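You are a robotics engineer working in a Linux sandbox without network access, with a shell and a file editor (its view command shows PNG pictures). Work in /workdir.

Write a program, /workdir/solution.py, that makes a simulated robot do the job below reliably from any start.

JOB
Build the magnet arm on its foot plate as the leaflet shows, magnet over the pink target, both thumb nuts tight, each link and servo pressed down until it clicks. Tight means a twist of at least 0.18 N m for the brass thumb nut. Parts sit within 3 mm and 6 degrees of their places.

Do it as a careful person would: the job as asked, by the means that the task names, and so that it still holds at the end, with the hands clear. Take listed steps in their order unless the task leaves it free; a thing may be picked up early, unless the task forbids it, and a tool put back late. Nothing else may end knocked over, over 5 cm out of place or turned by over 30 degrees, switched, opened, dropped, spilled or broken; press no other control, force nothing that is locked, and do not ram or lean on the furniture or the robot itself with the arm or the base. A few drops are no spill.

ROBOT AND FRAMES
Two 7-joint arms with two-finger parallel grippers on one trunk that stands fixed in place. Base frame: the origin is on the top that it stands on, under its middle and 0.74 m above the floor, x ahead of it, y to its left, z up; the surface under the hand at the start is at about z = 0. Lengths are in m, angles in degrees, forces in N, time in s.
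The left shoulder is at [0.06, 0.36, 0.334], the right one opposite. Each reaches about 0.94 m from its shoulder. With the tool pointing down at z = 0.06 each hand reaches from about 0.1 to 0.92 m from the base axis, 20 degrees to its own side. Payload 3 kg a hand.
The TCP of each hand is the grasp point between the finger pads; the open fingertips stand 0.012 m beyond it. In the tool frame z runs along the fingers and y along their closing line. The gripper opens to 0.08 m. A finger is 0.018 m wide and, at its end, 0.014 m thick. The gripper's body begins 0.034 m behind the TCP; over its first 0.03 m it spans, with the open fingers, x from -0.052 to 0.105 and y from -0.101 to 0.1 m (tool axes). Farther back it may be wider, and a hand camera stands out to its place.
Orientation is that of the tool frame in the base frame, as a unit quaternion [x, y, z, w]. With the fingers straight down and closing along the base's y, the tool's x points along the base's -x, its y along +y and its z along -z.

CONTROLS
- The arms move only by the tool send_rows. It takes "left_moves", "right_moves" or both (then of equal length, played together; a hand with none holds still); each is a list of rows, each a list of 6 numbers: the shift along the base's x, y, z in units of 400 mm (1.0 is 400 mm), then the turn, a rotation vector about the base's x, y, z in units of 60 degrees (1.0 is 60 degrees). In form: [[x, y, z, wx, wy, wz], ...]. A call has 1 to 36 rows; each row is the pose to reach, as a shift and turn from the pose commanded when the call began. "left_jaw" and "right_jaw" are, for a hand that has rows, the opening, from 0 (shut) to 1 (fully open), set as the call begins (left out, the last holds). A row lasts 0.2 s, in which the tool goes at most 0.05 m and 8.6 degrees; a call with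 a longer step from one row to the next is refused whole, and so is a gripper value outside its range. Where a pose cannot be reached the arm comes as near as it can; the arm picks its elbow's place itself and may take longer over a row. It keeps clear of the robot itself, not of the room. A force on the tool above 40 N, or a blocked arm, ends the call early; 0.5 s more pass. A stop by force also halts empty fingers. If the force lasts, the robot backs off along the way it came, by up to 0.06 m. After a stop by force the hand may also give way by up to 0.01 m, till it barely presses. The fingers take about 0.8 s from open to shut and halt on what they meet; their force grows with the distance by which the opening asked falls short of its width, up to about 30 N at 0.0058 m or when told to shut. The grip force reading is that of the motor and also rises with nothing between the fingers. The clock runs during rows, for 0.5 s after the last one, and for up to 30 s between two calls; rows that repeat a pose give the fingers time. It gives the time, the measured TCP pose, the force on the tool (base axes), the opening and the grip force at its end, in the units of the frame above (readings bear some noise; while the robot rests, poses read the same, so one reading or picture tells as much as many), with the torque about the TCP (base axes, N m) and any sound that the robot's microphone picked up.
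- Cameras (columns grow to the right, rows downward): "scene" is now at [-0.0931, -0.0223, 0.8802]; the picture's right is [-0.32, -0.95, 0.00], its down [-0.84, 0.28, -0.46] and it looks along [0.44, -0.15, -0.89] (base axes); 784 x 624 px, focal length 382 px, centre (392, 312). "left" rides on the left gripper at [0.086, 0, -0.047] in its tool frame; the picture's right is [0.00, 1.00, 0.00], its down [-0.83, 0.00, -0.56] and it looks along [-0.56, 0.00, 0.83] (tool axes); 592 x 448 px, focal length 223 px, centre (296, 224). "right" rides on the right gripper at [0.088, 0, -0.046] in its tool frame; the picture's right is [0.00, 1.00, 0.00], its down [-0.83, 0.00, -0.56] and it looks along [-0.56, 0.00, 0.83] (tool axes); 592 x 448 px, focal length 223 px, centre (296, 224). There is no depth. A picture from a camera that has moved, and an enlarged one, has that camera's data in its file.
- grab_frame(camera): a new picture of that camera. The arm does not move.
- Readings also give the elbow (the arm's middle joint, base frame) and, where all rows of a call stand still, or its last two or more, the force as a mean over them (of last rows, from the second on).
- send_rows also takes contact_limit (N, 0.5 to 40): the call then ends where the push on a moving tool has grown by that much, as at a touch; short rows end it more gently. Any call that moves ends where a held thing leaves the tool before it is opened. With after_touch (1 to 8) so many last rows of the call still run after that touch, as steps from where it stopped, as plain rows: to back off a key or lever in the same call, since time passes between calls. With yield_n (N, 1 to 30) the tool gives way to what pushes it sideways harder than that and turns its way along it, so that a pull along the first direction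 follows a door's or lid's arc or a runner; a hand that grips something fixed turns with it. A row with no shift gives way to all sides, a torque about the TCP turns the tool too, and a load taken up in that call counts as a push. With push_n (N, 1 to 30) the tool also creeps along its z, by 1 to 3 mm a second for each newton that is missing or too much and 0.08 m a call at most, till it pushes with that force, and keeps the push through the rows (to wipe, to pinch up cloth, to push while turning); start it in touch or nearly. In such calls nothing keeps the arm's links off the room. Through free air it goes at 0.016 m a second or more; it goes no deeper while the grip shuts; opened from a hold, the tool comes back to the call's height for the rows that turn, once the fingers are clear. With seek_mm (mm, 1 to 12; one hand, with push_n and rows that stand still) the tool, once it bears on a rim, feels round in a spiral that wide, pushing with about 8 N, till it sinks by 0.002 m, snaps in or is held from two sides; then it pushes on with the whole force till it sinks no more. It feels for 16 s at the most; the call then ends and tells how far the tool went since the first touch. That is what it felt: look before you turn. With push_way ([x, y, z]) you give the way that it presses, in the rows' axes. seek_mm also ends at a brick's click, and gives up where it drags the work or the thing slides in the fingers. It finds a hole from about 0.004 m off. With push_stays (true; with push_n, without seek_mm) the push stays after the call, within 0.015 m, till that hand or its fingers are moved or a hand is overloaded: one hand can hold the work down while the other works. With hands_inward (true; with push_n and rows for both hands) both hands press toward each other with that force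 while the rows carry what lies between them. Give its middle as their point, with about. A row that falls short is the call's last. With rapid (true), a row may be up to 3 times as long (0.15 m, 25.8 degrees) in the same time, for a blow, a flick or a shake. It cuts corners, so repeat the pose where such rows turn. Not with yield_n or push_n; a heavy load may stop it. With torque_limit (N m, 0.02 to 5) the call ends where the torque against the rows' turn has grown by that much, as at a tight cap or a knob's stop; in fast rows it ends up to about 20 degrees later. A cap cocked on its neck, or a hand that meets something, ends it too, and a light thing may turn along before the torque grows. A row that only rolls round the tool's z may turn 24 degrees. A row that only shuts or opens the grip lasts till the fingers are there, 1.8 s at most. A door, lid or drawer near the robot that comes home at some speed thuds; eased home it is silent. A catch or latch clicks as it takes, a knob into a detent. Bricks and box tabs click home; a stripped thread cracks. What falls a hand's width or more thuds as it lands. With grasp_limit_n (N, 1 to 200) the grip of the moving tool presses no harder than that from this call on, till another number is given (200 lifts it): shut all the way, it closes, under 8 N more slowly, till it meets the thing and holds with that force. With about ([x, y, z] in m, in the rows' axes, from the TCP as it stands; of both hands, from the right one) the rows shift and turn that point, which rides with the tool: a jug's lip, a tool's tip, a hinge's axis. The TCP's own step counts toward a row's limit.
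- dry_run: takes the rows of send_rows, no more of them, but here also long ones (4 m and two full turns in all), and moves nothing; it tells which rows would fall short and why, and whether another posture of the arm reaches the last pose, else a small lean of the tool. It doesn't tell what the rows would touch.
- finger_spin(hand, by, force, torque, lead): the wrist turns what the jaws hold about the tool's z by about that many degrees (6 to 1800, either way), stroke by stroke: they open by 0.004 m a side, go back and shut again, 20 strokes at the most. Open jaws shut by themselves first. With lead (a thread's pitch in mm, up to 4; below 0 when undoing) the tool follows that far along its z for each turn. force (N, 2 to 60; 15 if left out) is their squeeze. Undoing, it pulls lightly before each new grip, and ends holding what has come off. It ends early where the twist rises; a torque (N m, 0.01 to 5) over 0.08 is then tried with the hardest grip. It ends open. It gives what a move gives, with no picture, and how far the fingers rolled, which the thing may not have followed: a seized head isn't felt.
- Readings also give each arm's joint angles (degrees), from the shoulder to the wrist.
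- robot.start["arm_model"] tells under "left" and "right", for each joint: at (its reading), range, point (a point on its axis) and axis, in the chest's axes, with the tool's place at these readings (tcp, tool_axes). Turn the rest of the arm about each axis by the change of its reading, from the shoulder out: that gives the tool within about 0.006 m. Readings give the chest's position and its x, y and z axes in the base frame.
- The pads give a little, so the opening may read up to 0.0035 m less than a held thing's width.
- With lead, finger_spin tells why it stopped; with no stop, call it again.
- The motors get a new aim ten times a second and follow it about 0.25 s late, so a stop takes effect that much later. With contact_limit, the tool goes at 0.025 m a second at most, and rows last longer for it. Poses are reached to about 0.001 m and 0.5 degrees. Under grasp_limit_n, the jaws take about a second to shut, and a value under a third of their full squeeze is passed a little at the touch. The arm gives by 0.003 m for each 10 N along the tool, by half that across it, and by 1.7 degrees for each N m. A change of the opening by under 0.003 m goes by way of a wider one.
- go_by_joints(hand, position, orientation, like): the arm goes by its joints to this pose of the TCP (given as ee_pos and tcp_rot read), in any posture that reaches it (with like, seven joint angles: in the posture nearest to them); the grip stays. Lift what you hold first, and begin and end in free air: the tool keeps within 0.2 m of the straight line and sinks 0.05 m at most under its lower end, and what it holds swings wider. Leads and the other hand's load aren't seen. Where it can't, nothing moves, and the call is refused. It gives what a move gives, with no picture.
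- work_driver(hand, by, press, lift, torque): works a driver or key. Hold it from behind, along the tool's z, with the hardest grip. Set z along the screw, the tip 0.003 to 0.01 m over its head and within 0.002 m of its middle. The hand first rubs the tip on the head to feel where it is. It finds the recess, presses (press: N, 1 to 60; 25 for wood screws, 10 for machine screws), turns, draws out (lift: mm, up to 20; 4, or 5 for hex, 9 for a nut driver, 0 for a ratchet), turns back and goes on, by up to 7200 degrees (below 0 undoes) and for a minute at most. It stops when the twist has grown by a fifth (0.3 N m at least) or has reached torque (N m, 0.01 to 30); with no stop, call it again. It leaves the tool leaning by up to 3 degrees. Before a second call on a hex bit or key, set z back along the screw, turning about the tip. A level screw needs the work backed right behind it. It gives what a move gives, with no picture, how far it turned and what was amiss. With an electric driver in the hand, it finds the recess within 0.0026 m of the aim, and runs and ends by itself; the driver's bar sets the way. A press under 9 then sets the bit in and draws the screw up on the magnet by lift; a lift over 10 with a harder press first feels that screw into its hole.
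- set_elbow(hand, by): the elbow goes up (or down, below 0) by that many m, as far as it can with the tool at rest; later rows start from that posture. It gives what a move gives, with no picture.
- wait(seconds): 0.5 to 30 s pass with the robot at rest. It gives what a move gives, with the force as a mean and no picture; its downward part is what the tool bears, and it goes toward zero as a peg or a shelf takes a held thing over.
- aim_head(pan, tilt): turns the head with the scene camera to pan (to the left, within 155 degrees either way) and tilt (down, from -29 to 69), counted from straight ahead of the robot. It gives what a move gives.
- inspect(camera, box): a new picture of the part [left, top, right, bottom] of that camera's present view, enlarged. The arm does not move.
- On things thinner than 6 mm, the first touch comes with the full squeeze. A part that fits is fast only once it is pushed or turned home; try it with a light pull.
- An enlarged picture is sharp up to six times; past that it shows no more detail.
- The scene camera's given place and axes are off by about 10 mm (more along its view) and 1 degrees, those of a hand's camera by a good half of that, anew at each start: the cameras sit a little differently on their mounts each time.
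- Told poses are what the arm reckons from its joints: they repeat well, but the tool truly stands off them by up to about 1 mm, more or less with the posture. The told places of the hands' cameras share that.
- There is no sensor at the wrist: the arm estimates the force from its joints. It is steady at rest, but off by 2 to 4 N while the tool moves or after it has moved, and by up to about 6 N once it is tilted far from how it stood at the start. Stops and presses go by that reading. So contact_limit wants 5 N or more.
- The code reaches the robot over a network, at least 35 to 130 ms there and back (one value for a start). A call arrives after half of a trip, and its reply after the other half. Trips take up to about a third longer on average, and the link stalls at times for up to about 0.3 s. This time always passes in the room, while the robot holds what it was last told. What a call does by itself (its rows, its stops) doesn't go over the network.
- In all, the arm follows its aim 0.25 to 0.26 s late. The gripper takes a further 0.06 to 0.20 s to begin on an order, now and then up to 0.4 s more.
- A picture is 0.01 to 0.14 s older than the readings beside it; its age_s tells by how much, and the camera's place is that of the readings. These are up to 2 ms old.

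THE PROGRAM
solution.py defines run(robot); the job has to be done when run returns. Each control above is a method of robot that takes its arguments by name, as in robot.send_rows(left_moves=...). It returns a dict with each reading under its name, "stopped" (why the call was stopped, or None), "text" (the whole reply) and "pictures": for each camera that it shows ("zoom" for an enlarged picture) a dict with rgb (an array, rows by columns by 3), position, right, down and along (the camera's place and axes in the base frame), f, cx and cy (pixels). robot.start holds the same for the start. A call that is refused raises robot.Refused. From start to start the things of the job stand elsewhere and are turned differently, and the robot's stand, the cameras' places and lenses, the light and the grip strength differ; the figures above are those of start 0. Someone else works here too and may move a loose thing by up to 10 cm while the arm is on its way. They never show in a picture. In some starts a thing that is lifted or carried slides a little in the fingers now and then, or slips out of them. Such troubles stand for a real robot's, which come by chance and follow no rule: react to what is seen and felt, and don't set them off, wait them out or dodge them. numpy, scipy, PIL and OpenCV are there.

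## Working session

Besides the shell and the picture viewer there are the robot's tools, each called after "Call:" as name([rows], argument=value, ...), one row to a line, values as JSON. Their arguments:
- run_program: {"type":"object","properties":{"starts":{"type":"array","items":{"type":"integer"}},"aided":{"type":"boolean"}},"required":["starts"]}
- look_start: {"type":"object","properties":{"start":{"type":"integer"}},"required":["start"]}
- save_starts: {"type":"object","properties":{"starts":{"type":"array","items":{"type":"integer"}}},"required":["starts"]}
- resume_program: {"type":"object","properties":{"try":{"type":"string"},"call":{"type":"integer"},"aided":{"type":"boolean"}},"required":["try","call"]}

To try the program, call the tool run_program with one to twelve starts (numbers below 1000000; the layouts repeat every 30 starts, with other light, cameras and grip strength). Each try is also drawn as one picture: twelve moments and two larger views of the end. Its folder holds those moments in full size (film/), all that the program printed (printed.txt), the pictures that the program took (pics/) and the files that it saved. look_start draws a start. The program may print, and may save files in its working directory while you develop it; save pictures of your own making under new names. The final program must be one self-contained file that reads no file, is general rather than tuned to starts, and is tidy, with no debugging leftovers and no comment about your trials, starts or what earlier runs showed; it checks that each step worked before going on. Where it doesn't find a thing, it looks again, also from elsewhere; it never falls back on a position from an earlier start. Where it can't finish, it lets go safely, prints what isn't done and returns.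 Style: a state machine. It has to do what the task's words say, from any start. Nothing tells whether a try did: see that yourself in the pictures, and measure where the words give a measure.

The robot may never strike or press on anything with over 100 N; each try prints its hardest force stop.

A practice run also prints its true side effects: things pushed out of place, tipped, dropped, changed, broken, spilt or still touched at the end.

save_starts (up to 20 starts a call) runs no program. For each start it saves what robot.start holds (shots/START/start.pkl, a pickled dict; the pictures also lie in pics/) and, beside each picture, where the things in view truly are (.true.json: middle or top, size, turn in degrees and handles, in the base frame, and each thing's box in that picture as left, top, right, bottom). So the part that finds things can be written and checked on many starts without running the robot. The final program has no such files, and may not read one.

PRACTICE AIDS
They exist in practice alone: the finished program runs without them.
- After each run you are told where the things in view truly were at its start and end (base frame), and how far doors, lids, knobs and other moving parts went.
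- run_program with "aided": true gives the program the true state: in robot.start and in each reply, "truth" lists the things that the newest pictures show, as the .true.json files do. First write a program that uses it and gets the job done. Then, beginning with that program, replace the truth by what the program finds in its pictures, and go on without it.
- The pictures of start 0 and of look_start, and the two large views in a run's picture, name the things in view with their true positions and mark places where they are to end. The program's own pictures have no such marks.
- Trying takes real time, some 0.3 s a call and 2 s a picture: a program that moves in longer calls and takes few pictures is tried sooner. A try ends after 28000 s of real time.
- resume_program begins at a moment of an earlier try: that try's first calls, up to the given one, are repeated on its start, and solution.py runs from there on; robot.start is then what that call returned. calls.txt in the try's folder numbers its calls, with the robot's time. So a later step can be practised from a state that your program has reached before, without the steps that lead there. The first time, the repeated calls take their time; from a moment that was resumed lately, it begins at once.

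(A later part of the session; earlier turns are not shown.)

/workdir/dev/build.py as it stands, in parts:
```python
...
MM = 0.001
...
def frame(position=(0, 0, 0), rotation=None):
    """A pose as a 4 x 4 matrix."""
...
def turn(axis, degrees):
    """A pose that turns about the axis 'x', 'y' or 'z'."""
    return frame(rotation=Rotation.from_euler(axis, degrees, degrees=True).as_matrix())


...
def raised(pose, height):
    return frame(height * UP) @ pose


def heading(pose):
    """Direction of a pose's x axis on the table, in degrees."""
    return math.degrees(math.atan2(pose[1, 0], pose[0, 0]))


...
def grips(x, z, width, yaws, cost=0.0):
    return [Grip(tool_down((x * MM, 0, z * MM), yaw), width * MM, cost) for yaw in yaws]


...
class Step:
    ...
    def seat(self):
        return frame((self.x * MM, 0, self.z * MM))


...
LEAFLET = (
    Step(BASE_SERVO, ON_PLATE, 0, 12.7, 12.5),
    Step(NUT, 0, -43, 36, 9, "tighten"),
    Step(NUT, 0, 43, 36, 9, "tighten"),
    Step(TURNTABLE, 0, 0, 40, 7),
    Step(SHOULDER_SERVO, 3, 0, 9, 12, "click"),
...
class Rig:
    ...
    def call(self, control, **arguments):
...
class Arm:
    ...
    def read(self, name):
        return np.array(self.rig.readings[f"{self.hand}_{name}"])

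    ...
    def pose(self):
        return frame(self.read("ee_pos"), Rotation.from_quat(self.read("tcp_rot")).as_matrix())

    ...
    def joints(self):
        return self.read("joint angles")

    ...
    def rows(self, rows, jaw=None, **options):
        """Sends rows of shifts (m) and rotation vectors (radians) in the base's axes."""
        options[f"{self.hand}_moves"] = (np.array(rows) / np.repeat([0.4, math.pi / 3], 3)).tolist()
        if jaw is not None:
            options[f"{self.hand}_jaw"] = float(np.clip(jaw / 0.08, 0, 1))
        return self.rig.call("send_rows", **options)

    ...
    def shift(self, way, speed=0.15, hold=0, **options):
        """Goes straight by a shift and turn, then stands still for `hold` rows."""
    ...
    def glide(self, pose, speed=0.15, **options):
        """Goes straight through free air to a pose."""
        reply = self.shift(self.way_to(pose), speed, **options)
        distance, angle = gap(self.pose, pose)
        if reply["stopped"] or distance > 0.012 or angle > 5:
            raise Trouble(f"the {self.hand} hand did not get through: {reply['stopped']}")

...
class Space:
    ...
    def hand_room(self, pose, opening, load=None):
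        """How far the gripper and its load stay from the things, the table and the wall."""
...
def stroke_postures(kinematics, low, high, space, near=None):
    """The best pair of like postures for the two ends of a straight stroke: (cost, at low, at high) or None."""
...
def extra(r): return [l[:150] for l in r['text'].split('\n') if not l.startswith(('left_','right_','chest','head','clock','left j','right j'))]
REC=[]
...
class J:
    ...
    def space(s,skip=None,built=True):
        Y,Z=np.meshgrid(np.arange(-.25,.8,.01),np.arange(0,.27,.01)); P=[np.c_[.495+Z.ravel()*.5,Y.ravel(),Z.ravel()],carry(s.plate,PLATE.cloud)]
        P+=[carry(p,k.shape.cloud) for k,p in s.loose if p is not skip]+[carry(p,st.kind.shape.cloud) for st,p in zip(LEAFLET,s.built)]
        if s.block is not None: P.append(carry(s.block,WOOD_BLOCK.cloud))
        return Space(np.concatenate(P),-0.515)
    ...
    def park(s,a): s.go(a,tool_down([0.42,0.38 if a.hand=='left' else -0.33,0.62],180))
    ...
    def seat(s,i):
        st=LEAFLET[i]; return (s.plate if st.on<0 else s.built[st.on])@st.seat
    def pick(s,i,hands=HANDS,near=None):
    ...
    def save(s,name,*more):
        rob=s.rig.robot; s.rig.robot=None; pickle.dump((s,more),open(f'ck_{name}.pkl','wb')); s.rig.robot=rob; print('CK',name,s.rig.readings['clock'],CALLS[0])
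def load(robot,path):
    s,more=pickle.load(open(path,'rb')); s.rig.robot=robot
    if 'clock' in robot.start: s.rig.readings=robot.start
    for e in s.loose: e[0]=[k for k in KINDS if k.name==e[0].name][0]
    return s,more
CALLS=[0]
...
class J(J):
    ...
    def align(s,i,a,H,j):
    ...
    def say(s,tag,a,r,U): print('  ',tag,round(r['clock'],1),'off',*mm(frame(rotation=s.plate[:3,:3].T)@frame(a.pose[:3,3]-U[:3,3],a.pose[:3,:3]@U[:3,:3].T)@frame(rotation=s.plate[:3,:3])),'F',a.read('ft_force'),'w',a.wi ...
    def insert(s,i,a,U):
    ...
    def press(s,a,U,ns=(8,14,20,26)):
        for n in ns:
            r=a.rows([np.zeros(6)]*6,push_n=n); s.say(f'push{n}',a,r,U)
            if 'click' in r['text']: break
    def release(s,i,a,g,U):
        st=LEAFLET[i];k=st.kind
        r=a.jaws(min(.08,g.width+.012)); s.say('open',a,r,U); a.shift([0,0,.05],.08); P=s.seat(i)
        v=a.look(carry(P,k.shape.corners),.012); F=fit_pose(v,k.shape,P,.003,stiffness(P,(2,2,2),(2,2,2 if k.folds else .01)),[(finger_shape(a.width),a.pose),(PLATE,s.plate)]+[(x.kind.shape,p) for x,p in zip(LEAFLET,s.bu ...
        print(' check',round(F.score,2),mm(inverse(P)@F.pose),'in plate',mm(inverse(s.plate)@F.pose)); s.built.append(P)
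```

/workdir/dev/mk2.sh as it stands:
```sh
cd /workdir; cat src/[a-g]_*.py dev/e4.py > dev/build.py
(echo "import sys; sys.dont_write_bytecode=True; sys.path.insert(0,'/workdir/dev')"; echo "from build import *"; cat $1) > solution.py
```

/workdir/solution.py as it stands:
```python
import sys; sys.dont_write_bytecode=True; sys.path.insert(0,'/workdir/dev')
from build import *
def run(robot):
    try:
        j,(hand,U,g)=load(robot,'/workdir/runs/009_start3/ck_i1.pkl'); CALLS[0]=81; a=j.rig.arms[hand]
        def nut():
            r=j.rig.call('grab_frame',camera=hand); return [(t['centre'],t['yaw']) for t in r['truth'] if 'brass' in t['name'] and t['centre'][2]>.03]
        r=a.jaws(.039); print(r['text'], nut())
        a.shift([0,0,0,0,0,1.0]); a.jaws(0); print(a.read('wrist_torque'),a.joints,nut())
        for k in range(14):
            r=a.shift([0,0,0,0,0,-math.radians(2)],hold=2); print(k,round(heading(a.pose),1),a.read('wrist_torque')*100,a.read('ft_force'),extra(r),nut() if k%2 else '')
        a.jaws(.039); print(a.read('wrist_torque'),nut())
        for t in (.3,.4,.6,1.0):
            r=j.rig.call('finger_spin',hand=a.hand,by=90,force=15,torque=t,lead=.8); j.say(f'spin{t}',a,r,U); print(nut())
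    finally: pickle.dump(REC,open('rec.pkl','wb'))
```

Call:
resume_program(try="runs/009_start3", call=81, aided=true)

```text
start 3: the program ran to its end; ended at 407 s after 36 calls; force stops 0; side effects: none; picture: runs/010_start3/film.png
truly, at the start (base frame, m): base servo middle [0.433, 0.021, 0.024], turned -102.0 degrees; red magnet coil middle [0.355, 0.286, 0.027], turned -167.0 degrees; steel magnet core middle [0.181, -0.16, 0.047], turned 102.0 degrees; brass thumb nut middle [0.245, 0.124, 0.008], turned -5.0 degrees; brass thumb nut middle [0.272, -0.016, 0.008], turned 23.0 degrees; grey turntable middle [0.265, -0.156, 0.011], turned -70.0 degrees; shoulder servo middle [0.178, 0.069, 0.026], turned 122.0 degrees; red link middle [0.29, -0.311, 0.055], turned -151.0 degrees; elbow servo middle [0.347, -0.196, 0.021], turned -21.0 degrees; yellow link middle [0.123, 0.174, 0.018], turned 11.0 degrees; blue magnet bracket middle [0.438, -0.288, 0.006], turned -177.0 degrees; magnet arm leaflet middle [0.587, -0.008, 0.133], turned -86.0 degrees
truly, at the end (base frame, m): base servo middle [0.354, 0.08, 0.037], turned -90.0 degrees; red magnet coil middle [0.355, 0.286, 0.027], turned -167.0 degrees; steel magnet core middle [0.181, -0.16, 0.047], turned 102.0 degrees; brass thumb nut middle [0.354, 0.123, 0.057], turned -35.0 degrees; brass thumb nut middle [0.272, -0.016, 0.008], turned 23.0 degrees; grey turntable middle [0.265, -0.156, 0.011], turned -70.0 degrees; shoulder servo middle [0.178, 0.069, 0.026], turned 122.0 degrees; red link middle [0.29, -0.311, 0.055], turned -151.0 degrees; elbow servo middle [0.347, -0.196, 0.021], turned -21.0 degrees; yellow link middle [0.123, 0.174, 0.018], turned 11.0 degrees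; magnet arm leaflet middle [0.587, -0.008, 0.133], turned -86.0 degrees; drilled wood block middle [0.181, -0.16, 0.025], turned -78.0 degrees; red thumb nut middle [0.224, 0.491, 0.081], turned -90.0 degrees; blue bridge middle [0.224, 0.51, 0.052], turned -90.0 degrees; gear drive leaflet middle [0.593, 0.5, 0.133], turned -90.0 degrees
ce: [0.8, -0.2, 2.5]
left_mean force: [0.69, -0.07, 2.7]
left_wrist_torque: [-0.04, 0.1, -0.01]
left_grip_width: 0.0262
left_gripper_force: 0.1
left_joint angles: [0.1, -28.7, -2.0, 104.1, -1.2, 104.4, -2.0]
left_elbow: [-0.0189, 0.3631, 0.6508]
right_ee_pos: [0.3542, 0.1226, 0.0659]
right_tcp_rot: [0.784, -0.621, 0.006, -0.007]
right_ft_force: [-0.3, -0.6, -1.4]
right_mean force: [-0.57, -0.74, -1.33]
right_wrist_torque: [0.22, 0.04, 0.13]
right_grip_width: 0.0388
right_gripper_force: 0.1
right_joint angles: [36.4, 30.5, 20.9, 123.1, -23.4, 29.3, -28.1]
right_elbow: [0.225, -0.202, 0.5668]
right joints allow a turn about the tool's z of: [200.0, -200.0]
chest position: [0.0001, -0.0002, 0.3341]
chest axes: [[1.0, 0.0, 0.0], [0.0, 1.0, 0.0], [0.0, 0.0, 1.0]]
head pan, tilt: [-4.1, 67.8] [([0.354, 0.123, 0.057], -30.0)]
[-0.01 -0.18  0.16] [ 24.5  33.8  32.2 122.4 -34.   31.5 -79.2] [([0.354, 0.123, 0.057], -30.0)]
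0 -20.9 [ 21. -30.  47.] [-0.9 -2.   0. ] [] 
1 -22.8 [ 16. -25.  20.] [-0.1  1.  -1.5] [] [([0.354, 0.123, 0.057], -33.0)]
2 -25.0 [ 9. -4.  0.] [-0.7 -0.7 -1.8] [] 
3 -26.7 [ 5.  4. 21.] [ 1.1 -0.3 -0.1] [] [([0.354, 0.123, 0.057], -34.0)]
4 -29.0 [ 38. -28.  15.] [-1.4 -0.8 -1. ] [] 
5 -31.2 [ 15. -18.   7.] [-1.   0.6 -2.5] [] [([0.354, 0.123, 0.057], -34.0)]
6 -33.0 [ 47. -48.  22.] [-0.7  0.2 -0.6] [] 
7 -35.2 [ 18. -38.  20.] [-1.7  1.9 -0.2] [] [([0.354, 0.123, 0.057], -35.0)]
8 -37.2 [ 29. -21.  15.] [-0.9  1.5 -1.3] [] 
9 -39.2 [ 28. -23.  12.] [-0.8  0.7 -0.3] [] [([0.354, 0.123, 0.057], -35.0)]
10 -41.3 [18. -1.  3.] [ 0.6 -0.5 -0.5] [] 
11 -43.1 [ 24. -15.  17.] [-0.6 -2.5  1.6] [] [([0.354, 0.123, 0.057], -35.0)]
12 -45.6 [ 24. -36.   1.] [-1.2 -0.7 -0.6] [] 
13 -47.4 [ 11. -18.  12.] [ 0.4  0.1 -0.8] [] [([0.354, 0.123, 0.057], -35.0)]
[ 0.25 -0.25  0.13] [([0.354, 0.123, 0.057], -35.0)]
   spin0.3 355.1 off [-0.3  -0.56 -0.68] [  -0.79    1.12 -167.14] F [-1.5 -1.5 -0.7] w 0.0388 ['fingers rolled: 90.0', 'strokes: 2']
[([0.354, 0.123, 0.057], -35.0)]
   spin0.4 363.4 off [-0.    0.14 -0.58] [  1.2    0.35 102.76] F [-0.3  1.  -0.9] w 0.0388 ['fingers rolled: 90.0', 'strokes: 2']
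[([0.354, 0.123, 0.057], -35.0)]
   spin0.6 383.6 off [-1.5  -0.06  0.82] [ 0.93  0.47 72.06] F [-0.8 -0.6 -0.9] w 0.0592 ['fingers rolled: 90.0', 'strokes: 2']
[([0.354, 0.123, 0.057], -35.0)]
   spin1.0 406.6 off [-0.6  -0.66  0.92] [  0.64  -0.07 101.88] F [-0.5 -0.1 -1.6] w 0.0388 ['fingers rolled: 90.0', 'strokes: 2']
[([0.354, 0.123, 0.057], -35.0)]
```

```bash
cd /workdir; cat runs/010*/printed.txt | cut -c1-250
```

```text
clock: 322.8
left_ee_pos: [0.42, 0.3798, 0.6203]
left_tcp_rot: [0.001, 1.0, 0.002, 0.001]
left_ft_force: [0.8, -0.2, 2.5]
left_mean force: [0.69, -0.07, 2.7]
left_wrist_torque: [-0.04, 0.1, -0.01]
left_grip_width: 0.0262
left_gripper_force: 0.1
left_joint angles: [0.1, -28.7, -2.0, 104.1, -1.2, 104.4, -2.0]
left_elbow: [-0.0189, 0.3631, 0.6508]
right_ee_pos: [0.3542, 0.1226, 0.0659]
right_tcp_rot: [0.784, -0.621, 0.006, -0.007]
right_ft_force: [-0.3, -0.6, -1.4]
right_mean force: [-0.57, -0.74, -1.33]
right_wrist_torque: [0.22, 0.04, 0.13]
right_grip_width: 0.0388
right_gripper_force: 0.1
right_joint angles: [36.4, 30.5, 20.9, 123.1, -23.4, 29.3, -28.1]
right_elbow: [0.225, -0.202, 0.5668]
right joints allow a turn about the tool's z of: [200.0, -200.0]
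chest position: [0.0001, -0.0002, 0.3341]
chest axes: [[1.0, 0.0, 0.0], [0.0, 1.0, 0.0], [0.0, 0.0, 1.0]]
head pan, tilt: [-4.1, 67.8] [([0.354, 0.123, 0.057], -30.0)]
[-0.01 -0.18  0.16] [ 24.5  33.8  32.2 122.4 -34.   31.5 -79.2] [([0.354, 0.123, 0.057], -30.0)]
0 -20.9 [ 21. -30.  47.] [-0.9 -2.   0. ] [] 
1 -22.8 [ 16. -25.  20.] [-0.1  1.  -1.5] [] [([0.354, 0.123, 0.057], -33.0)]
2 -25.0 [ 9. -4.  0.] [-0.7 -0.7 -1.8] [] 
3 -26.7 [ 5.  4. 21.] [ 1.1 -0.3 -0.1] [] [([0.354, 0.123, 0.057], -34.0)]
4 -29.0 [ 38. -28.  15.] [-1.4 -0.8 -1. ] [] 
5 -31.2 [ 15. -18.   7.] [-1.   0.6 -2.5] [] [([0.354, 0.123, 0.057], -34.0)]
6 -33.0 [ 47. -48.  22.] [-0.7  0.2 -0.6] [] 
7 -35.2 [ 18. -38.  20.] [-1.7  1.9 -0.2] [] [([0.354, 0.123, 0.057], -35.0)]
8 -37.2 [ 29. -21.  15.] [-0.9  1.5 -1.3] [] 
9 -39.2 [ 28. -23.  12.] [-0.8  0.7 -0.3] [] [([0.354, 0.123, 0.057], -35.0)]
10 -41.3 [18. -1.  3.] [ 0.6 -0.5 -0.5] [] 
11 -43.1 [ 24. -15.  17.] [-0.6 -2.5  1.6] [] [([0.354, 0.123, 0.057], -35.0)]
12 -45.6 [ 24. -36.   1.] [-1.2 -0.7 -0.6] [] 
13 -47.4 [ 11. -18.  12.] [ 0.4  0.1 -0.8] [] [([0.354, 0.123, 0.057], -35.0)]
[ 0.25 -0.25  0.13] [([0.354, 0.123, 0.057], -35.0)]
   spin0.3 355.1 off [-0.3  -0.56 -0.68] [  -0.79    1.12 -167.14] F [-1.5 -1.5 -0.7] w 0.0388 ['fingers rolled: 90.0', 'strokes: 2']
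[([0.354, 0.123, 0.057], -35.0)]
   spin0.4 363.4 off [-0.    0.14 -0.58] [  1.2    0.35 102.76] F [-0.3  1.  -0.9] w 0.0388 ['fingers rolled: 90.0', 'strokes: 2']
[([0.354, 0.123, 0.057], -35.0)]
   spin0.6 383.6 off [-1.5  -0.06  0.82] [ 0.93  0.47 72.06] F [-0.8 -0.6 -0.9] w 0.0592 ['fingers rolled: 90.0', 'strokes: 2']
[([0.354, 0.123, 0.057], -35.0)]
   spin1.0 406.6 off [-0.6  -0.66  0.92] [  0.64  -0.07 101.88] F [-0.5 -0.1 -1.6] w 0.0388 ['fingers rolled: 90.0', 'strokes: 2']
[([0.354, 0.123, 0.057], -35.0)]
```

```bash
cd /workdir; cat > dev/e4a.py <<'E'
import traceback
def roll(a,deg,jaw,wait,**o):
    n=math.ceil(abs(deg)/23.5); z=a.pose[:3,2]
    return a.rows([np.zeros(6)]*wait+[np.r_[0,0,0,z*math.radians(deg)*(k+1)/n] for k in range(n)],jaw=jaw,**o)
def run(robot):
    try:
        j,(hand,U,g)=load(robot,'/workdir/runs/009_start3/ck_i1.pkl'); CALLS[0]=81; a=j.rig.arms[hand]
        def nut():
            r=j.rig.call('grab_frame',camera=a.hand); return [(t['centre'],t['yaw']) for t in r['truth'] if 'brass' in t['name'] and t['centre'][2]>.03]
        j.release(1,a,g,U)
        a,H,k,g=j.pick(2); U,H=j.align(2,a,H,k); j.insert(2,a,U); print(a.joints)
        r=a.rows([np.zeros(6)]*2,push_n=4); j.say('push',a,r,U)
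        r=roll(a,min(280,140-a.joints[6]),None,0); j.say('first',a,r,U); print(a.joints,nut())
        r=a.shift([0,0,.002],hold=2); j.say('pull',a,r,U); a.shift([0,0,-.002])
        for n in range(7):
            r=roll(a,-280,.036,2); j.say('back',a,r,U); print(a.joints); a.shift([0,0,-.0006])
            r=roll(a,280,0,3); j.say('fwd',a,r,U); print(a.joints,a.read('wrist_torque'),nut())
        r=roll(a,-140,.036,2)
        for n in range(2):
            r=j.rig.call('finger_spin',hand=a.hand,by=720,force=15,torque=.22,lead=.8); j.say('spin',a,r,U); print(a.joints,nut())
            if r['stopped']: break
        j.release(2,a,g,U); j.save('s2')
        for i in range(3,11):
            a,H,k,g=j.pick(i); U,H=j.align(i,a,H,k); j.save(f'a{i}',a.hand,U,g); j.insert(i,a,U); j.press(a,U,(8,14,20,26) if LEAFLET[i].finish=='click' else (6,)); j.release(i,a,g,U); j.save(f's{i}')
    except Exception: traceback.print_exc()
    finally: pickle.dump(REC,open('rec.pkl','wb'))
E
sh dev/mk2.sh dev/e4a.py && python3 -c "import solution"
```

```text
(no output)
```

Call:
resume_program(try="runs/009_start3", call=81, aided=true)

```text
start 3: the program ran to its end; ended at 343 s after 15 calls; force stops 0; side effects: none; picture: runs/011_start3/film.png
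truly, at the start (base frame, m): base servo middle [0.433, 0.021, 0.024], turned -102.0 degrees; red magnet coil middle [0.355, 0.286, 0.027], turned -167.0 degrees; steel magnet core middle [0.181, -0.16, 0.047], turned 102.0 degrees; brass thumb nut middle [0.245, 0.124, 0.008], turned -5.0 degrees; brass thumb nut middle [0.272, -0.016, 0.008], turned 23.0 degrees; grey turntable middle [0.265, -0.156, 0.011], turned -70.0 degrees; shoulder servo middle [0.178, 0.069, 0.026], turned 122.0 degrees; red link middle [0.29, -0.311, 0.055], turned -151.0 degrees; elbow servo middle [0.347, -0.196, 0.021], turned -21.0 degrees; yellow link middle [0.123, 0.174, 0.018], turned 11.0 degrees; blue magnet bracket middle [0.438, -0.288, 0.006], turned -177.0 degrees; magnet arm leaflet middle [0.587, -0.008, 0.133], turned -86.0 degrees
truly, at the end (base frame, m): base servo middle [0.354, 0.08, 0.037], turned -90.0 degrees; red magnet coil middle [0.355, 0.286, 0.027], turned -167.0 degrees; steel magnet core middle [0.181, -0.16, 0.047], turned 102.0 degrees; brass thumb nut middle [0.354, 0.123, 0.057], turned -30.0 degrees; brass thumb nut middle [0.268, -0.059, 0.008], turned -35.0 degrees; grey turntable middle [0.265, -0.156, 0.011], turned -70.0 degrees; shoulder servo middle [0.178, 0.069, 0.026], turned 122.0 degrees; red link middle [0.29, -0.311, 0.055], turned -151.0 degrees; elbow servo middle [0.347, -0.196, 0.021], turned -21.0 degrees; yellow link middle [0.123, 0.174, 0.018], turned 11.0 degrees; blue magnet bracket middle [0.438, -0.288, 0.006], turned -177.0 degrees; drilled wood block middle [0.181, -0.16, 0.025], turned -78.0 degrees; magnet arm leaflet middle [0.587, -0.008, 0.133], turned -86.0 degrees
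   open 322.8 off [-0.7  -0.76 -0.18] [   0.96    0.91 -106.72] F [-0.3 -0.6 -1.5] w 0.0388 []
 check 0.78 (array([-0.27, -0.32,  0.47]), array([ 0.13, -0.3 , -0.67])) in plate (array([-43.27,  -0.32,  49.17]), array([ 0.13, -0.3 , -0.67]))
plan brass thumb nut left 3.7 150 5 0.0155 0.0032 roll 0
 seen 0.77 (array([-0.75, -1.7 ,  0.05]), array([-0.06,  0.08,  0.29]))
 down None (array([ 0.28, -0.1 ,  0.25]), array([ 0.13, -0.17,  0.17]))
 width 0.0252 31.6 0.026000000000000002 [-0.9 -0.2  2.7] []
Traceback (most recent call last):
  File "solution.py", line 13, in run
    a,H,k,g=j.pick(2); U,H=j.align(2,a,H,k); j.insert(2,a,U); print(a.joints)
                           ~~~~~~~^^^^^^^^^
  File "/workdir/dev/build.py", line 960, in align
    U=s.seat(i)@sym@inverse(H); look=raised(U,st.depth*MM+.03)@frame([-.015,0,0]); s.go(a,look,U,Load(k.shape,H)); a.shift([0,0,0])
                                                                                   ~~~~^^^^^^^^^^^^^^^^^^^^^^^^^^
  File "/workdir/dev/build.py", line 898, in go
    sp=s.space(skip); b=stroke_postures(a.kinematics,T if low is None else low,T,sp,a.joints); travel(a,T,b[2],sp,load)
                                                                                               ~~~~~~^^^^^^^^^^^^^^^^^^
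  File "/workdir/dev/build.py", line 873, in travel
    arm.swing(last, ends[1])
    ~~~~~~~~~^^^^^^^^^^^^^^^
  File "/workdir/dev/build.py", line 709, in swing
    raise Trouble(f"the {self.hand} arm was stopped: {reply['stopped']}")
build.Trouble: the left arm was stopped: stopped (left hand): the held thing left the tool; the commanded pose is now the measured one
```

```bash
cd /workdir; cat runs/011*/printed.txt | cut -c1-230 | sed 's/array//g'
```

```text
   open 322.8 off [-0.7  -0.76 -0.18] [   0.96    0.91 -106.72] F [-0.3 -0.6 -1.5] w 0.0388 []
 check 0.78 (([-0.27, -0.32,  0.47]), ([ 0.13, -0.3 , -0.67])) in plate (([-43.27,  -0.32,  49.17]), ([ 0.13, -0.3 , -0.67]))
plan brass thumb nut left 3.7 150 5 0.0155 0.0032 roll 0
 seen 0.77 (([-0.75, -1.7 ,  0.05]), ([-0.06,  0.08,  0.29]))
 down None (([ 0.28, -0.1 ,  0.25]), ([ 0.13, -0.17,  0.17]))
 width 0.0252 31.6 0.026000000000000002 [-0.9 -0.2  2.7] []
Traceback (most recent call last):
  File "solution.py", line 13, in run
    a,H,k,g=j.pick(2); U,H=j.align(2,a,H,k); j.insert(2,a,U); print(a.joints)
                           ~~~~~~~^^^^^^^^^
  File "/workdir/dev/build.py", line 960, in align
    U=s.seat(i)@sym@inverse(H); look=raised(U,st.depth*MM+.03)@frame([-.015,0,0]); s.go(a,look,U,Load(k.shape,H)); a.shift([0,0,0])
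                                                                                   ~~~~^^^^^^^^^^^^^^^^^^^^^^^^^^
  File "/workdir/dev/build.py", line 898, in go
    sp=s.space(skip); b=stroke_postures(a.kinematics,T if low is None else low,T,sp,a.joints); travel(a,T,b[2],sp,load)
                                                                                               ~~~~~~^^^^^^^^^^^^^^^^^^
  File "/workdir/dev/build.py", line 873, in travel
    arm.swing(last, ends[1])
    ~~~~~~~~~^^^^^^^^^^^^^^^
  File "/workdir/dev/build.py", line 709, in swing
    raise Trouble(f"the {self.hand} arm was stopped: {reply['stopped']}")
build.Trouble: the left arm was stopped: stopped (left hand): the held thing left the tool; the commanded pose is now the measured one
```

View /workdir/runs/011_start3/film.png

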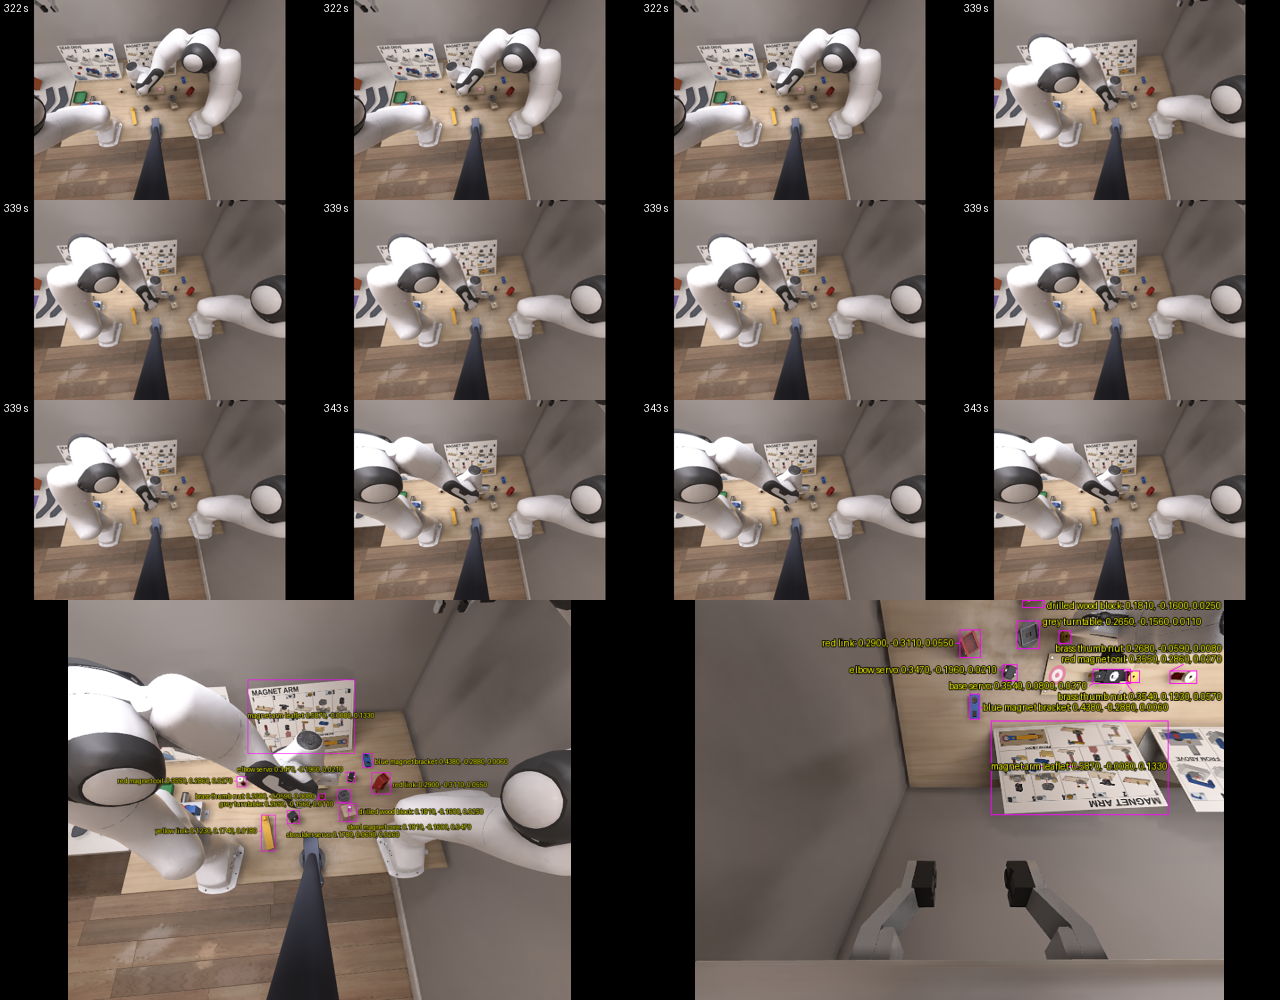

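```bash
cd /workdir; tail -16 runs/011*/calls.txt; ls runs/011*/film
```

```text
81 321.9 s inspect
82 322.8 s send_rows
83 324.2 s send_rows
84 324.3 s inspect
85 328.9 s go_by_joints
86 330.8 s go_by_joints
87 331.8 s send_rows
88 333.6 s go_by_joints
89 335.4 s go_by_joints
90 335.6 s inspect
91 337.1 s send_rows
92 338.9 s send_rows
93 340.1 s send_rows
94 341.3 s send_rows
95 342.5 s send_rows
96 343.4 s go_by_joints
00_322s.png
01_322s.png
02_322s.png
03_339s.png
04_339s.png
05_339s.png
06_339s.png
07_339s.png
08_339s.png
09_343s.png
10_343s.png
11_343s.png
```

```bash
cd /workdir; cat > dev/e4a.py <<'E'
import traceback
def roll(a,deg,jaw,wait,**o):
    n=math.ceil(abs(deg)/23.5); z=a.pose[:3,2]
    return a.rows([np.zeros(6)]*wait+[np.r_[0,0,0,z*math.radians(deg)*(k+1)/n] for k in range(n)],jaw=jaw,**o)
def fetch(j,i,**kw):
    k=LEAFLET[i].kind
    for n in range(3):
        try:
            a,H,jj,g=j.pick(i,**kw); U,H=j.align(i,a,H,jj); return a,g,U
        except Trouble as e:
            print('TROUBLE',j.rig.readings['clock'],e,extra(j.rig.readings))
            for a in j.rig.arms.values():
                if a.pose[2,3]<.5: a.glide(raised(a.pose,.05)); j.park(a)
            t=[t for t in j.rig.call('grab_frame',camera='scene')['truth'] if t['name']==k.name and t['centre'][2]<.056][0]; print(t)
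            if t['tilt']>5: return None,None,None
            j.loose=[e for e in j.loose if e[0] is not k]+[[k,frame(t['centre'][:2]+[t['foot_top_z'][0]])@turn('z',t['yaw'])]]
def run(robot):
    try:
        j,(hand,U,g)=load(robot,'/workdir/runs/009_start3/ck_i1.pkl'); CALLS[0]=81; a=j.rig.arms[hand]
        def nut():
            r=j.rig.call('grab_frame',camera=a.hand); return [(t['centre'],t['yaw']) for t in r['truth'] if 'brass' in t['name'] and t['centre'][2]>.03]
        j.release(1,a,g,U)
        a,g,U=fetch(j,2,hands=['right'])
        if a:
          j.insert(2,a,U); print(a.joints)
          r=a.rows([np.zeros(6)]*2,push_n=4); j.say('push',a,r,U)
          r=roll(a,min(280,140-a.joints[6]),None,0); j.say('first',a,r,U); print(a.joints,nut())
          r=a.shift([0,0,.002],hold=2); j.say('pull',a,r,U); a.shift([0,0,-.002])
          for n in range(7):
            r=roll(a,-280,.036,2); j.say('back',a,r,U); print(a.joints); a.shift([0,0,-.0006])
            r=roll(a,280,0,3); j.say('fwd',a,r,U); print(a.joints,a.read('wrist_torque'),nut())
          r=roll(a,-140,.036,2)
          for n in range(2):
            r=j.rig.call('finger_spin',hand=a.hand,by=720,force=15,torque=.22,lead=.8); j.say('spin',a,r,U); print(a.joints,nut())
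            if r['stopped']: break
          j.release(2,a,g,U)
        else: j.built.append(j.seat(2))
        j.save('s2')
        for i in range(3,11):
            a,g,U=fetch(j,i); j.save(f'a{i}',a.hand,U,g); j.insert(i,a,U); j.press(a,U,(8,14,20,26) if LEAFLET[i].finish=='click' else (6,)); j.release(i,a,g,U); j.save(f's{i}')
    except Exception: traceback.print_exc()
    finally: pickle.dump(REC,open('rec.pkl','wb'))
E
sh dev/mk2.sh dev/e4a.py && python3 -c "import solution"
```

```text
(no output)
```

Call:
resume_program(try="runs/009_start3", call=81, aided=true)

```text
start 3: the program ran to its end; ended at 546 s after 62 calls; force stops 0; side effects: none; picture: runs/012_start3/film.png
truly, at the start (base frame, m): base servo middle [0.433, 0.021, 0.024], turned -102.0 degrees; red magnet coil middle [0.355, 0.286, 0.027], turned -167.0 degrees; steel magnet core middle [0.181, -0.16, 0.047], turned 102.0 degrees; brass thumb nut middle [0.245, 0.124, 0.008], turned -5.0 degrees; brass thumb nut middle [0.272, -0.016, 0.008], turned 23.0 degrees; grey turntable middle [0.265, -0.156, 0.011], turned -70.0 degrees; shoulder servo middle [0.178, 0.069, 0.026], turned 122.0 degrees; red link middle [0.29, -0.311, 0.055], turned -151.0 degrees; elbow servo middle [0.347, -0.196, 0.021], turned -21.0 degrees; yellow link middle [0.123, 0.174, 0.018], turned 11.0 degrees; blue magnet bracket middle [0.438, -0.288, 0.006], turned -177.0 degrees; magnet arm leaflet middle [0.587, -0.008, 0.133], turned -86.0 degrees
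truly, at the end (base frame, m): base servo middle [0.354, 0.08, 0.037], turned -90.0 degrees; red magnet coil middle [0.355, 0.286, 0.027], turned -167.0 degrees; steel magnet core middle [0.181, -0.16, 0.047], turned 102.0 degrees; brass thumb nut middle [0.354, 0.037, 0.057], turned -57.0 degrees; grey turntable middle [0.265, -0.156, 0.011], turned -70.0 degrees; shoulder servo middle [0.178, 0.069, 0.026], turned 122.0 degrees; red link middle [0.29, -0.311, 0.055], turned -151.0 degrees; elbow servo middle [0.347, -0.196, 0.021], turned -21.0 degrees; yellow link middle [0.123, 0.174, 0.018], turned 11.0 degrees; blue magnet bracket middle [0.438, -0.288, 0.006], turned -177.0 degrees; magnet arm leaflet middle [0.587, -0.008, 0.133], turned -86.0 degrees; drilled wood block middle [0.181, -0.16, 0.025], turned -78.0 degrees
([0.354, 0.037, 0.059], 85.0)]
   back 396.3 off [-1.08 -0.61  1.08] [ 1.75 -0.22 73.43] F [ 0.5 -0.9 -2. ] w 0.036 []
[  40.    20.9   11.7  138.3  -13.6   20.7 -129.8]
   fwd 401.0 off [-1.08 -0.81 -0.12] [  1.22   0.16 152.99] F [-0.1 -1.  -1.3] w 0.0245 []
[ 98.7  28.2 -40.1 135.7  41.   27.3 111.5] [ 0.35 -0.12  0.02] [([0.354, 0.123, 0.057], -30.0), ([0.354, 0.037, 0.058], 168.0)]
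   back 404.8 off [-0.58 -0.91  0.98] [ 0.98 -0.07 73.54] F [-1.1 -1.1 -1.5] w 0.0357 []
[  41.9   20.8   10.1  138.1  -10.8   21.3 -132.1]
   fwd 409.4 off [-1.08 -0.71 -0.52] [  0.6    0.34 152.74] F [-1.8 -0.5 -2. ] w 0.0252 []
[ 99.1  28.6 -40.6 135.5  41.2  27.9 111.7] [ 0.22 -0.23  0.15] [([0.354, 0.123, 0.057], -30.0), ([0.354, 0.037, 0.058], -111.0)]
   back 413.4 off [-0.78 -0.81 -0.22] [ 0.98 -0.07 73.66] F [-0.5 -0.7 -2. ] w 0.036 []
[  42.1   21.     9.9  137.9  -10.7   21.4 -132.2]
   fwd 418.5 off [-1.08 -0.71 -1.02] [  0.66   0.12 152.99] F [-1.7 -2.9  0.4] w 0.0252 []
[ 99.8  29.  -41.2 135.4  41.9  28.2 111. ] [ 0.4  -0.14  0.18] [([0.354, 0.123, 0.057], -30.0), ([0.354, 0.037, 0.057], -31.0)]
   spin 480.8 off [-0.78 -0.91 -0.32] [  1.14  -0.07 -66.52] F [-2.  -0.7 -0.4] w 0.0403 ['fingers rolled: 720.0', 'strokes: 7']
[ 43.6  20.9   8.6 138.  -10.3  21.3   7.8] [([0.354, 0.123, 0.057], -30.0), ([0.354, 0.037, 0.057], -55.0)]
   spin 543.1 off [-0.28 -0.41  0.28] [  1.2    0.04 -66.63] F [-1.1 -1.5 -1.9] w 0.0392 ['fingers rolled: 720.0', 'strokes: 7']
[ 54.9  20.5  -1.4 138.3  -0.8  20.7   1. ] [([0.354, 0.123, 0.057], -30.0), ([0.354, 0.037, 0.057], -57.0)]
   open 544.6 off [-0.28 -0.41  0.18] [  1.2    0.04 -66.63] F [-0.8 -1.  -1.7] w 0.0381 []
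 check 0.76 (array([-0.04,  0.1 ,  1.06]), array([-0.48, -0.51, -6.94])) in plate (array([42.96,  0.1 , 49.76]), array([-0.48, -0.51, -6.94]))
CK s2 546.0 143
Traceback (most recent call last):
  File "solution.py", line 42, in run
    a,g,U=fetch(j,i); j.save(f'a{i}',a.hand,U,g); j.insert(i,a,U); j.press(a,U,(8,14,20,26) if LEAFLET[i].finish=='click' else (6,)); j.release(i,a,g,U); j.save(f's{i}')
          ~~~~~^^^^^
  File "solution.py", line 11, in fetch
    a,H,jj,g=j.pick(i,**kw); U,H=j.align(i,a,H,jj); return a,g,U
             ~~~~~~^^^^^^^^
  File "/workdir/dev/build.py", line 933, in pick
    c,g,j,room,r2,hand,roll=best; print('plan',k.name,hand,round(c,1),round(heading(g.pose)),j,round(room,4),round(r2,4),'roll',roll)
    ^^^^^^^^^^^^^^^^^^^^^^^
TypeError: cannot unpack non-iterable NoneType object
```

```bash
cd /workdir; cat runs/012*/printed.txt | cut -c1-230 | sed 's/array//g' | head -120
```

```text
   open 322.8 off [-0.7  -0.76 -0.18] [   0.96    0.91 -106.72] F [-0.3 -0.6 -1.4] w 0.0388 []
 check 0.79 (([-0.32, -0.27,  0.46]), ([ 0.11, -0.29, -0.66])) in plate (([-43.32,  -0.27,  49.16]), ([ 0.11, -0.29, -0.66]))
plan brass thumb nut right 3.8 -30 2 0.0155 0.0038 roll 0
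 seen 0.77 (([-0.37, -0.48,  0.59]), ([-0.05,  0.03, -0.13]))
 down None (([-0.15, -0.05,  0.29]), ([-0.18,  0.02, -0.24]))
 width 0.0252 31.9 0.026000000000000002 [-0.6 -1.3 -1.9] []
 held 0.72 (([-0.46, -0.1 ,  0.28]), ([-0.22, -0.52,  0.16])) base 0.64 880 (([0.72, 0.42, 0.87]), ([-0.03, -0.17,  0.08]))
   pre 344.4 off [-0.28  0.29 11.58] [ 0.1  -0.21  0.24] F [ 0.4 -1.  -2.4] w 0.0252 []
   mouth 346.2 off [-0.58 -0.51  5.38] [ 0.01 -0.15  0.24] F [-1.1 -1.  -1.8] w 0.0252 ["stopped in row 6 (right hand): the force on the tool changed by as much as was asked; the commanded pose now lies on the row's line, as far a
   seek 351.8 off [-0.48 -0.51  4.98] [ 0.25  0.5  -0.68] F [-0.7  0.   1. ] w 0.0252 ['the right tool went since the first touch: [-0.0001, -0.0001, -0.0004]', 'stopped in row 2 (right hand): it sank and bears again, or is held f
[ 51.4  19.8   1.7 138.3   0.1  21.5 -66.3]
   push 352.8 off [-0.48 -0.51  4.98] [ 0.25  0.5  -0.68] F [-0.9 -1.2  3.1] w 0.0252 []
   first 355.2 off [-1.08 -0.51  4.48] [  1.56   1.06 152.9 ] F [-0.8  2.1  2.4] w 0.0252 []
[ 95.5  26.1 -37.6 136.2  37.9  26.9 113.5] [([0.354, 0.123, 0.057], -30.0), ([0.354, 0.037, 0.061], 123.0)]
   pull 356.6 off [-1.08 -0.51  4.48] [  1.56   1.06 152.9 ] F [ 0.3  4.5 -3.5] w 0.0252 []
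   back 361.4 off [-0.48 -0.51  3.78] [ 1.11  1.14 73.65] F [-0.2 -0.4 -1. ] w 0.036 []
[  37.4   20.7   14.1  138.2  -11.6   21.4 -132.4]
   fwd 366.3 off [-0.98 -0.61  2.68] [  1.83   0.9  152.5 ] F [-1.9  3.  -1.4] w 0.0248 []
[ 96.5  26.8 -38.4 136.1  39.8  26.8 112.4] [ 0.19 -0.41  0.  ] [([0.354, 0.123, 0.057], -30.0), ([0.354, 0.037, 0.061], -161.0)]
   back 370.5 off [-0.68 -0.71  3.18] [ 1.44  1.23 73.53] F [ 0.1 -1.1 -0.4] w 0.0357 []
[  37.7   20.7   13.8  138.4  -11.7   20.8 -131.9]
   fwd 375.4 off [-0.28 -0.61  1.88] [  1.67   0.63 152.58] F [-1.   0.3 -0.6] w 0.0248 []
[ 97.   27.1 -38.8 136.1  40.   26.9 112.2] [ 0.21  0.04 -0.01] [([0.354, 0.123, 0.057], -30.0), ([0.354, 0.037, 0.06], -74.0)]
   back 379.3 off [ 0.12 -0.61  2.58] [ 1.64  0.83 73.31] F [-0.8 -0.7 -0.3] w 0.0357 []
[  38.9   20.6   12.6  138.6  -11.7   20.4 -131.7]
   fwd 384.1 off [-1.08 -0.81  1.58] [  1.79   0.2  152.9 ] F [-1.1  0.2 -0.8] w 0.0252 []
[ 97.6  27.4 -39.1 136.1  40.3  26.6 112. ] [ 0.08 -0.12  0.16] [([0.354, 0.123, 0.057], -30.0), ([0.354, 0.037, 0.059], 7.0)]
   back 387.9 off [-0.78 -0.81  1.98] [ 1.95  0.37 73.42] F [ 0.5 -2.  -0.9] w 0.036 []
[  37.9   20.8   13.5  138.5  -14.1   20.4 -129.7]
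   fwd 392.6 off [-1.18 -0.71  0.68] [  1.48  -0.35 152.58] F [-1.3 -0.8 -1. ] w 0.0248 []
[ 98.2  27.8 -39.6 136.1  40.4  26.4 112.4] [ 0.26 -0.12 -0.1 ] [([0.354, 0.123, 0.057], -30.0), ([0.354, 0.037, 0.059], 85.0)]
   back 396.3 off [-1.08 -0.61  1.08] [ 1.75 -0.22 73.43] F [ 0.5 -0.9 -2. ] w 0.036 []
[  40.    20.9   11.7  138.3  -13.6   20.7 -129.8]
   fwd 401.0 off [-1.08 -0.81 -0.12] [  1.22   0.16 152.99] F [-0.1 -1.  -1.3] w 0.0245 []
[ 98.7  28.2 -40.1 135.7  41.   27.3 111.5] [ 0.35 -0.12  0.02] [([0.354, 0.123, 0.057], -30.0), ([0.354, 0.037, 0.058], 168.0)]
   back 404.8 off [-0.58 -0.91  0.98] [ 0.98 -0.07 73.54] F [-1.1 -1.1 -1.5] w 0.0357 []
[  41.9   20.8   10.1  138.1  -10.8   21.3 -132.1]
   fwd 409.4 off [-1.08 -0.71 -0.52] [  0.6    0.34 152.74] F [-1.8 -0.5 -2. ] w 0.0252 []
[ 99.1  28.6 -40.6 135.5  41.2  27.9 111.7] [ 0.22 -0.23  0.15] [([0.354, 0.123, 0.057], -30.0), ([0.354, 0.037, 0.058], -111.0)]
   back 413.4 off [-0.78 -0.81 -0.22] [ 0.98 -0.07 73.66] F [-0.5 -0.7 -2. ] w 0.036 []
[  42.1   21.     9.9  137.9  -10.7   21.4 -132.2]
   fwd 418.5 off [-1.08 -0.71 -1.02] [  0.66   0.12 152.99] F [-1.7 -2.9  0.4] w 0.0252 []
[ 99.8  29.  -41.2 135.4  41.9  28.2 111. ] [ 0.4  -0.14  0.18] [([0.354, 0.123, 0.057], -30.0), ([0.354, 0.037, 0.057], -31.0)]
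   spin 480.8 off [-0.78 -0.91 -0.32] [  1.14  -0.07 -66.52] F [-2.  -0.7 -0.4] w 0.0403 ['fingers rolled: 720.0', 'strokes: 7']
[ 43.6  20.9   8.6 138.  -10.3  21.3   7.8] [([0.354, 0.123, 0.057], -30.0), ([0.354, 0.037, 0.057], -55.0)]
   spin 543.1 off [-0.28 -0.41  0.28] [  1.2    0.04 -66.63] F [-1.1 -1.5 -1.9] w 0.0392 ['fingers rolled: 720.0', 'strokes: 7']
[ 54.9  20.5  -1.4 138.3  -0.8  20.7   1. ] [([0.354, 0.123, 0.057], -30.0), ([0.354, 0.037, 0.057], -57.0)]
   open 544.6 off [-0.28 -0.41  0.18] [  1.2    0.04 -66.63] F [-0.8 -1.  -1.7] w 0.0381 []
 check 0.76 (([-0.04,  0.1 ,  1.06]), ([-0.48, -0.51, -6.94])) in plate (([42.96,  0.1 , 49.76]), ([-0.48, -0.51, -6.94]))
CK s2 546.0 143
Traceback (most recent call last):
  File "solution.py", line 42, in run
    a,g,U=fetch(j,i); j.save(f'a{i}',a.hand,U,g); j.insert(i,a,U); j.press(a,U,(8,14,20,26) if LEAFLET[i].finish=='click' else (6,)); j.release(i,a,g,U); j.save(f's{i}')
          ~~~~~^^^^^
  File "solution.py", line 11, in fetch
    a,H,jj,g=j.pick(i,**kw); U,H=j.align(i,a,H,jj); return a,g,U
             ~~~~~~^^^^^^^^
  File "/workdir/dev/build.py", line 933, in pick
    c,g,j,room,r2,hand,roll=best; print('plan',k.name,hand,round(c,1),round(heading(g.pose)),j,round(room,4),round(r2,4),'roll',roll)
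    ^^^^^^^^^^^^^^^^^^^^^^^
TypeError: cannot unpack non-iterable NoneType object
```

```bash
cd /workdir/dev && cat > t6.py <<'E'
from build import *
class Rb: start={}
s,_=load(Rb(),'../runs/012_start3/ck_s2.pkl')
for i in range(3,11):
  k=LEAFLET[i].kind
  P=[e for e in s.loose if e[0] is k][0][1]; sp=s.space(P)
  for g in k.grips[:6]:
        T=P@g.pose; room=[sp.hand_room(T@frame([0,0,-h]),g.width+.02) for h in(0,.03,.06)]
        U=s.seat(i)@g.pose
        b=[stroke_postures(a.kinematics,X,raised(X,h),sp,a.joints) for a in s.rig.arms.values() for X,h in((T,.1),(U,LEAFLET[i].depth*MM+.04))]
        print(k.name,round(heading(g.pose)),np.array(room)*1000,[x and round(x[0],1) for x in b],round(sp.hand_room(U,g.width+.01)*1000,1))
  s.built.append(s.seat(i)); s.loose=[e for e in s.loose if e[0] is not k]
E
python3 t6.py
```

```text
grey turntable 0 [-18.03  -3.3   22.91] [np.float64(3.2), np.float64(8.2), np.float64(14.4), np.float64(1.4)] 14.0
grey turntable 180 [-18.03  -3.3   22.91] [np.float64(2.1), np.float64(1.9), np.float64(14.1), np.float64(5.4)] 14.0
grey turntable -30 [-21.37 -11.8   11.53] [np.float64(5.1), np.float64(2.0), np.float64(14.2), np.float64(1.1)] 8.7
grey turntable 30 [-2.   16.82 22.01] [np.float64(2.9), np.float64(2.9), np.float64(14.7), np.float64(1.7)] 8.9
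grey turntable 150 [-21.37 -11.8   11.53] [np.float64(2.1), np.float64(1.8), np.float64(13.9), np.float64(2.9)] 8.7
grey turntable -150 [-2.   16.82 22.01] [np.float64(2.1), np.float64(1.8), np.float64(13.9), np.float64(3.8)] 8.9
shoulder servo 90 [38.   66.11 85.5 ] [np.float64(10.3), np.float64(2.4), np.float64(2.1), np.float64(2.3)] 16.1
shoulder servo -90 [38.   62.34 81.27] [np.float64(9.6), np.float64(1.8), np.float64(3.1), np.float64(1.6)] 16.1
shoulder servo 0 [38.   61.79 81.22] [np.float64(9.6), np.float64(9.1), np.float64(8.0), np.float64(1.4)] 17.2
shoulder servo 180 [38.   61.79 81.22] [np.float64(10.2), np.float64(1.8), np.float64(2.2), np.float64(5.7)] 17.2
red link 0 [88.94 98.21 98.21] [np.float64(2.3), np.float64(6.8), None, np.float64(1.7)] 62.6
red link 180 [88.94 98.21 98.21] [np.float64(2.1), np.float64(1.6), None, np.float64(7.1)] 62.6
red link 90 [91.78 97.72 97.72] [np.float64(3.0), np.float64(2.4), None, np.float64(2.6)] 65.2
red link -90 [ 86.31 100.   100.  ] [np.float64(2.0), np.float64(1.6), None, np.float64(1.9)] 65.2
elbow servo 90 [29.   55.91 69.74] [np.float64(1.9), np.float64(2.3), np.float64(10.8), np.float64(3.0)] 7.3
elbow servo -90 [29.   55.91 69.74] [np.float64(6.9), np.float64(1.5), np.float64(4.4), np.float64(2.3)] 7.3
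elbow servo 0 [29. 59. 89.] [np.float64(2.6), np.float64(6.4), np.float64(5.3), np.float64(2.1)] 7.7
elbow servo 180 [29.   53.41 65.47] [np.float64(1.9), np.float64(1.5), np.float64(4.5), np.float64(7.5)] 7.7
yellow link 180 [14. 44. 74.] [np.float64(14.9), np.float64(1.6), np.float64(2.4), np.float64(9.2)] 5.1
yellow link 0 [14. 44. 74.] [np.float64(14.9), np.float64(6.9), np.float64(2.7), np.float64(2.1)] 5.1
blue magnet bracket 0 [12.   25.69 38.61] [np.float64(3.5), np.float64(8.3), np.float64(1.2), np.float64(1.8)] 5.9
blue magnet bracket 180 [3.82 3.66 3.66] [np.float64(3.9), np.float64(1.5), np.float64(2.4), np.float64(7.5)] 5.9
red magnet coil 0 [51.88 71.23 69.8 ] [np.float64(12.3), np.float64(8.8), np.float64(1.8), np.float64(2.4)] 3.9
red magnet coil 30 [54.   84.   83.12] [np.float64(12.3), np.float64(4.1), np.float64(1.8), np.float64(2.7)] 1.8
red magnet coil 60 [48.14 68.74 66.78] [np.float64(12.6), np.float64(3.8), np.float64(1.8), np.float64(3.0)] 1.8
red magnet coil 90 [48.07 68.77 66.77] [np.float64(12.6), np.float64(3.5), np.float64(1.8), np.float64(3.3)] 1.8
red magnet coil 120 [54.   84.   87.98] [np.float64(12.9), np.float64(3.2), np.float64(2.0), np.float64(3.6)] 1.8
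red magnet coil 150 [50.48 70.47 69.25] [np.float64(12.6), np.float64(2.9), np.float64(2.3), np.float64(5.0)] 1.8
steel magnet core 30 [31.  61.  78.3] [np.float64(2.3), np.float64(3.6), None, np.float64(2.9)] 2.0
steel magnet core 90 [31. 61. 91.] [np.float64(2.5), np.float64(3.0), None, np.float64(3.5)] 2.0
steel magnet core 150 [31. 61. 91.] [np.float64(6.0), np.float64(2.4), None, np.float64(5.4)] 2.0
steel magnet core -150 [31.  61.  78.3] [np.float64(3.1), np.float64(2.2), None, np.float64(3.0)] 2.0
steel magnet core -90 [31.   61.   74.16] [np.float64(2.5), np.float64(2.3), None, np.float64(2.4)] 2.0
steel magnet core -30 [31. 61. 91.] [np.float64(2.3), np.float64(5.5), None, np.float64(2.4)] 2.0
```

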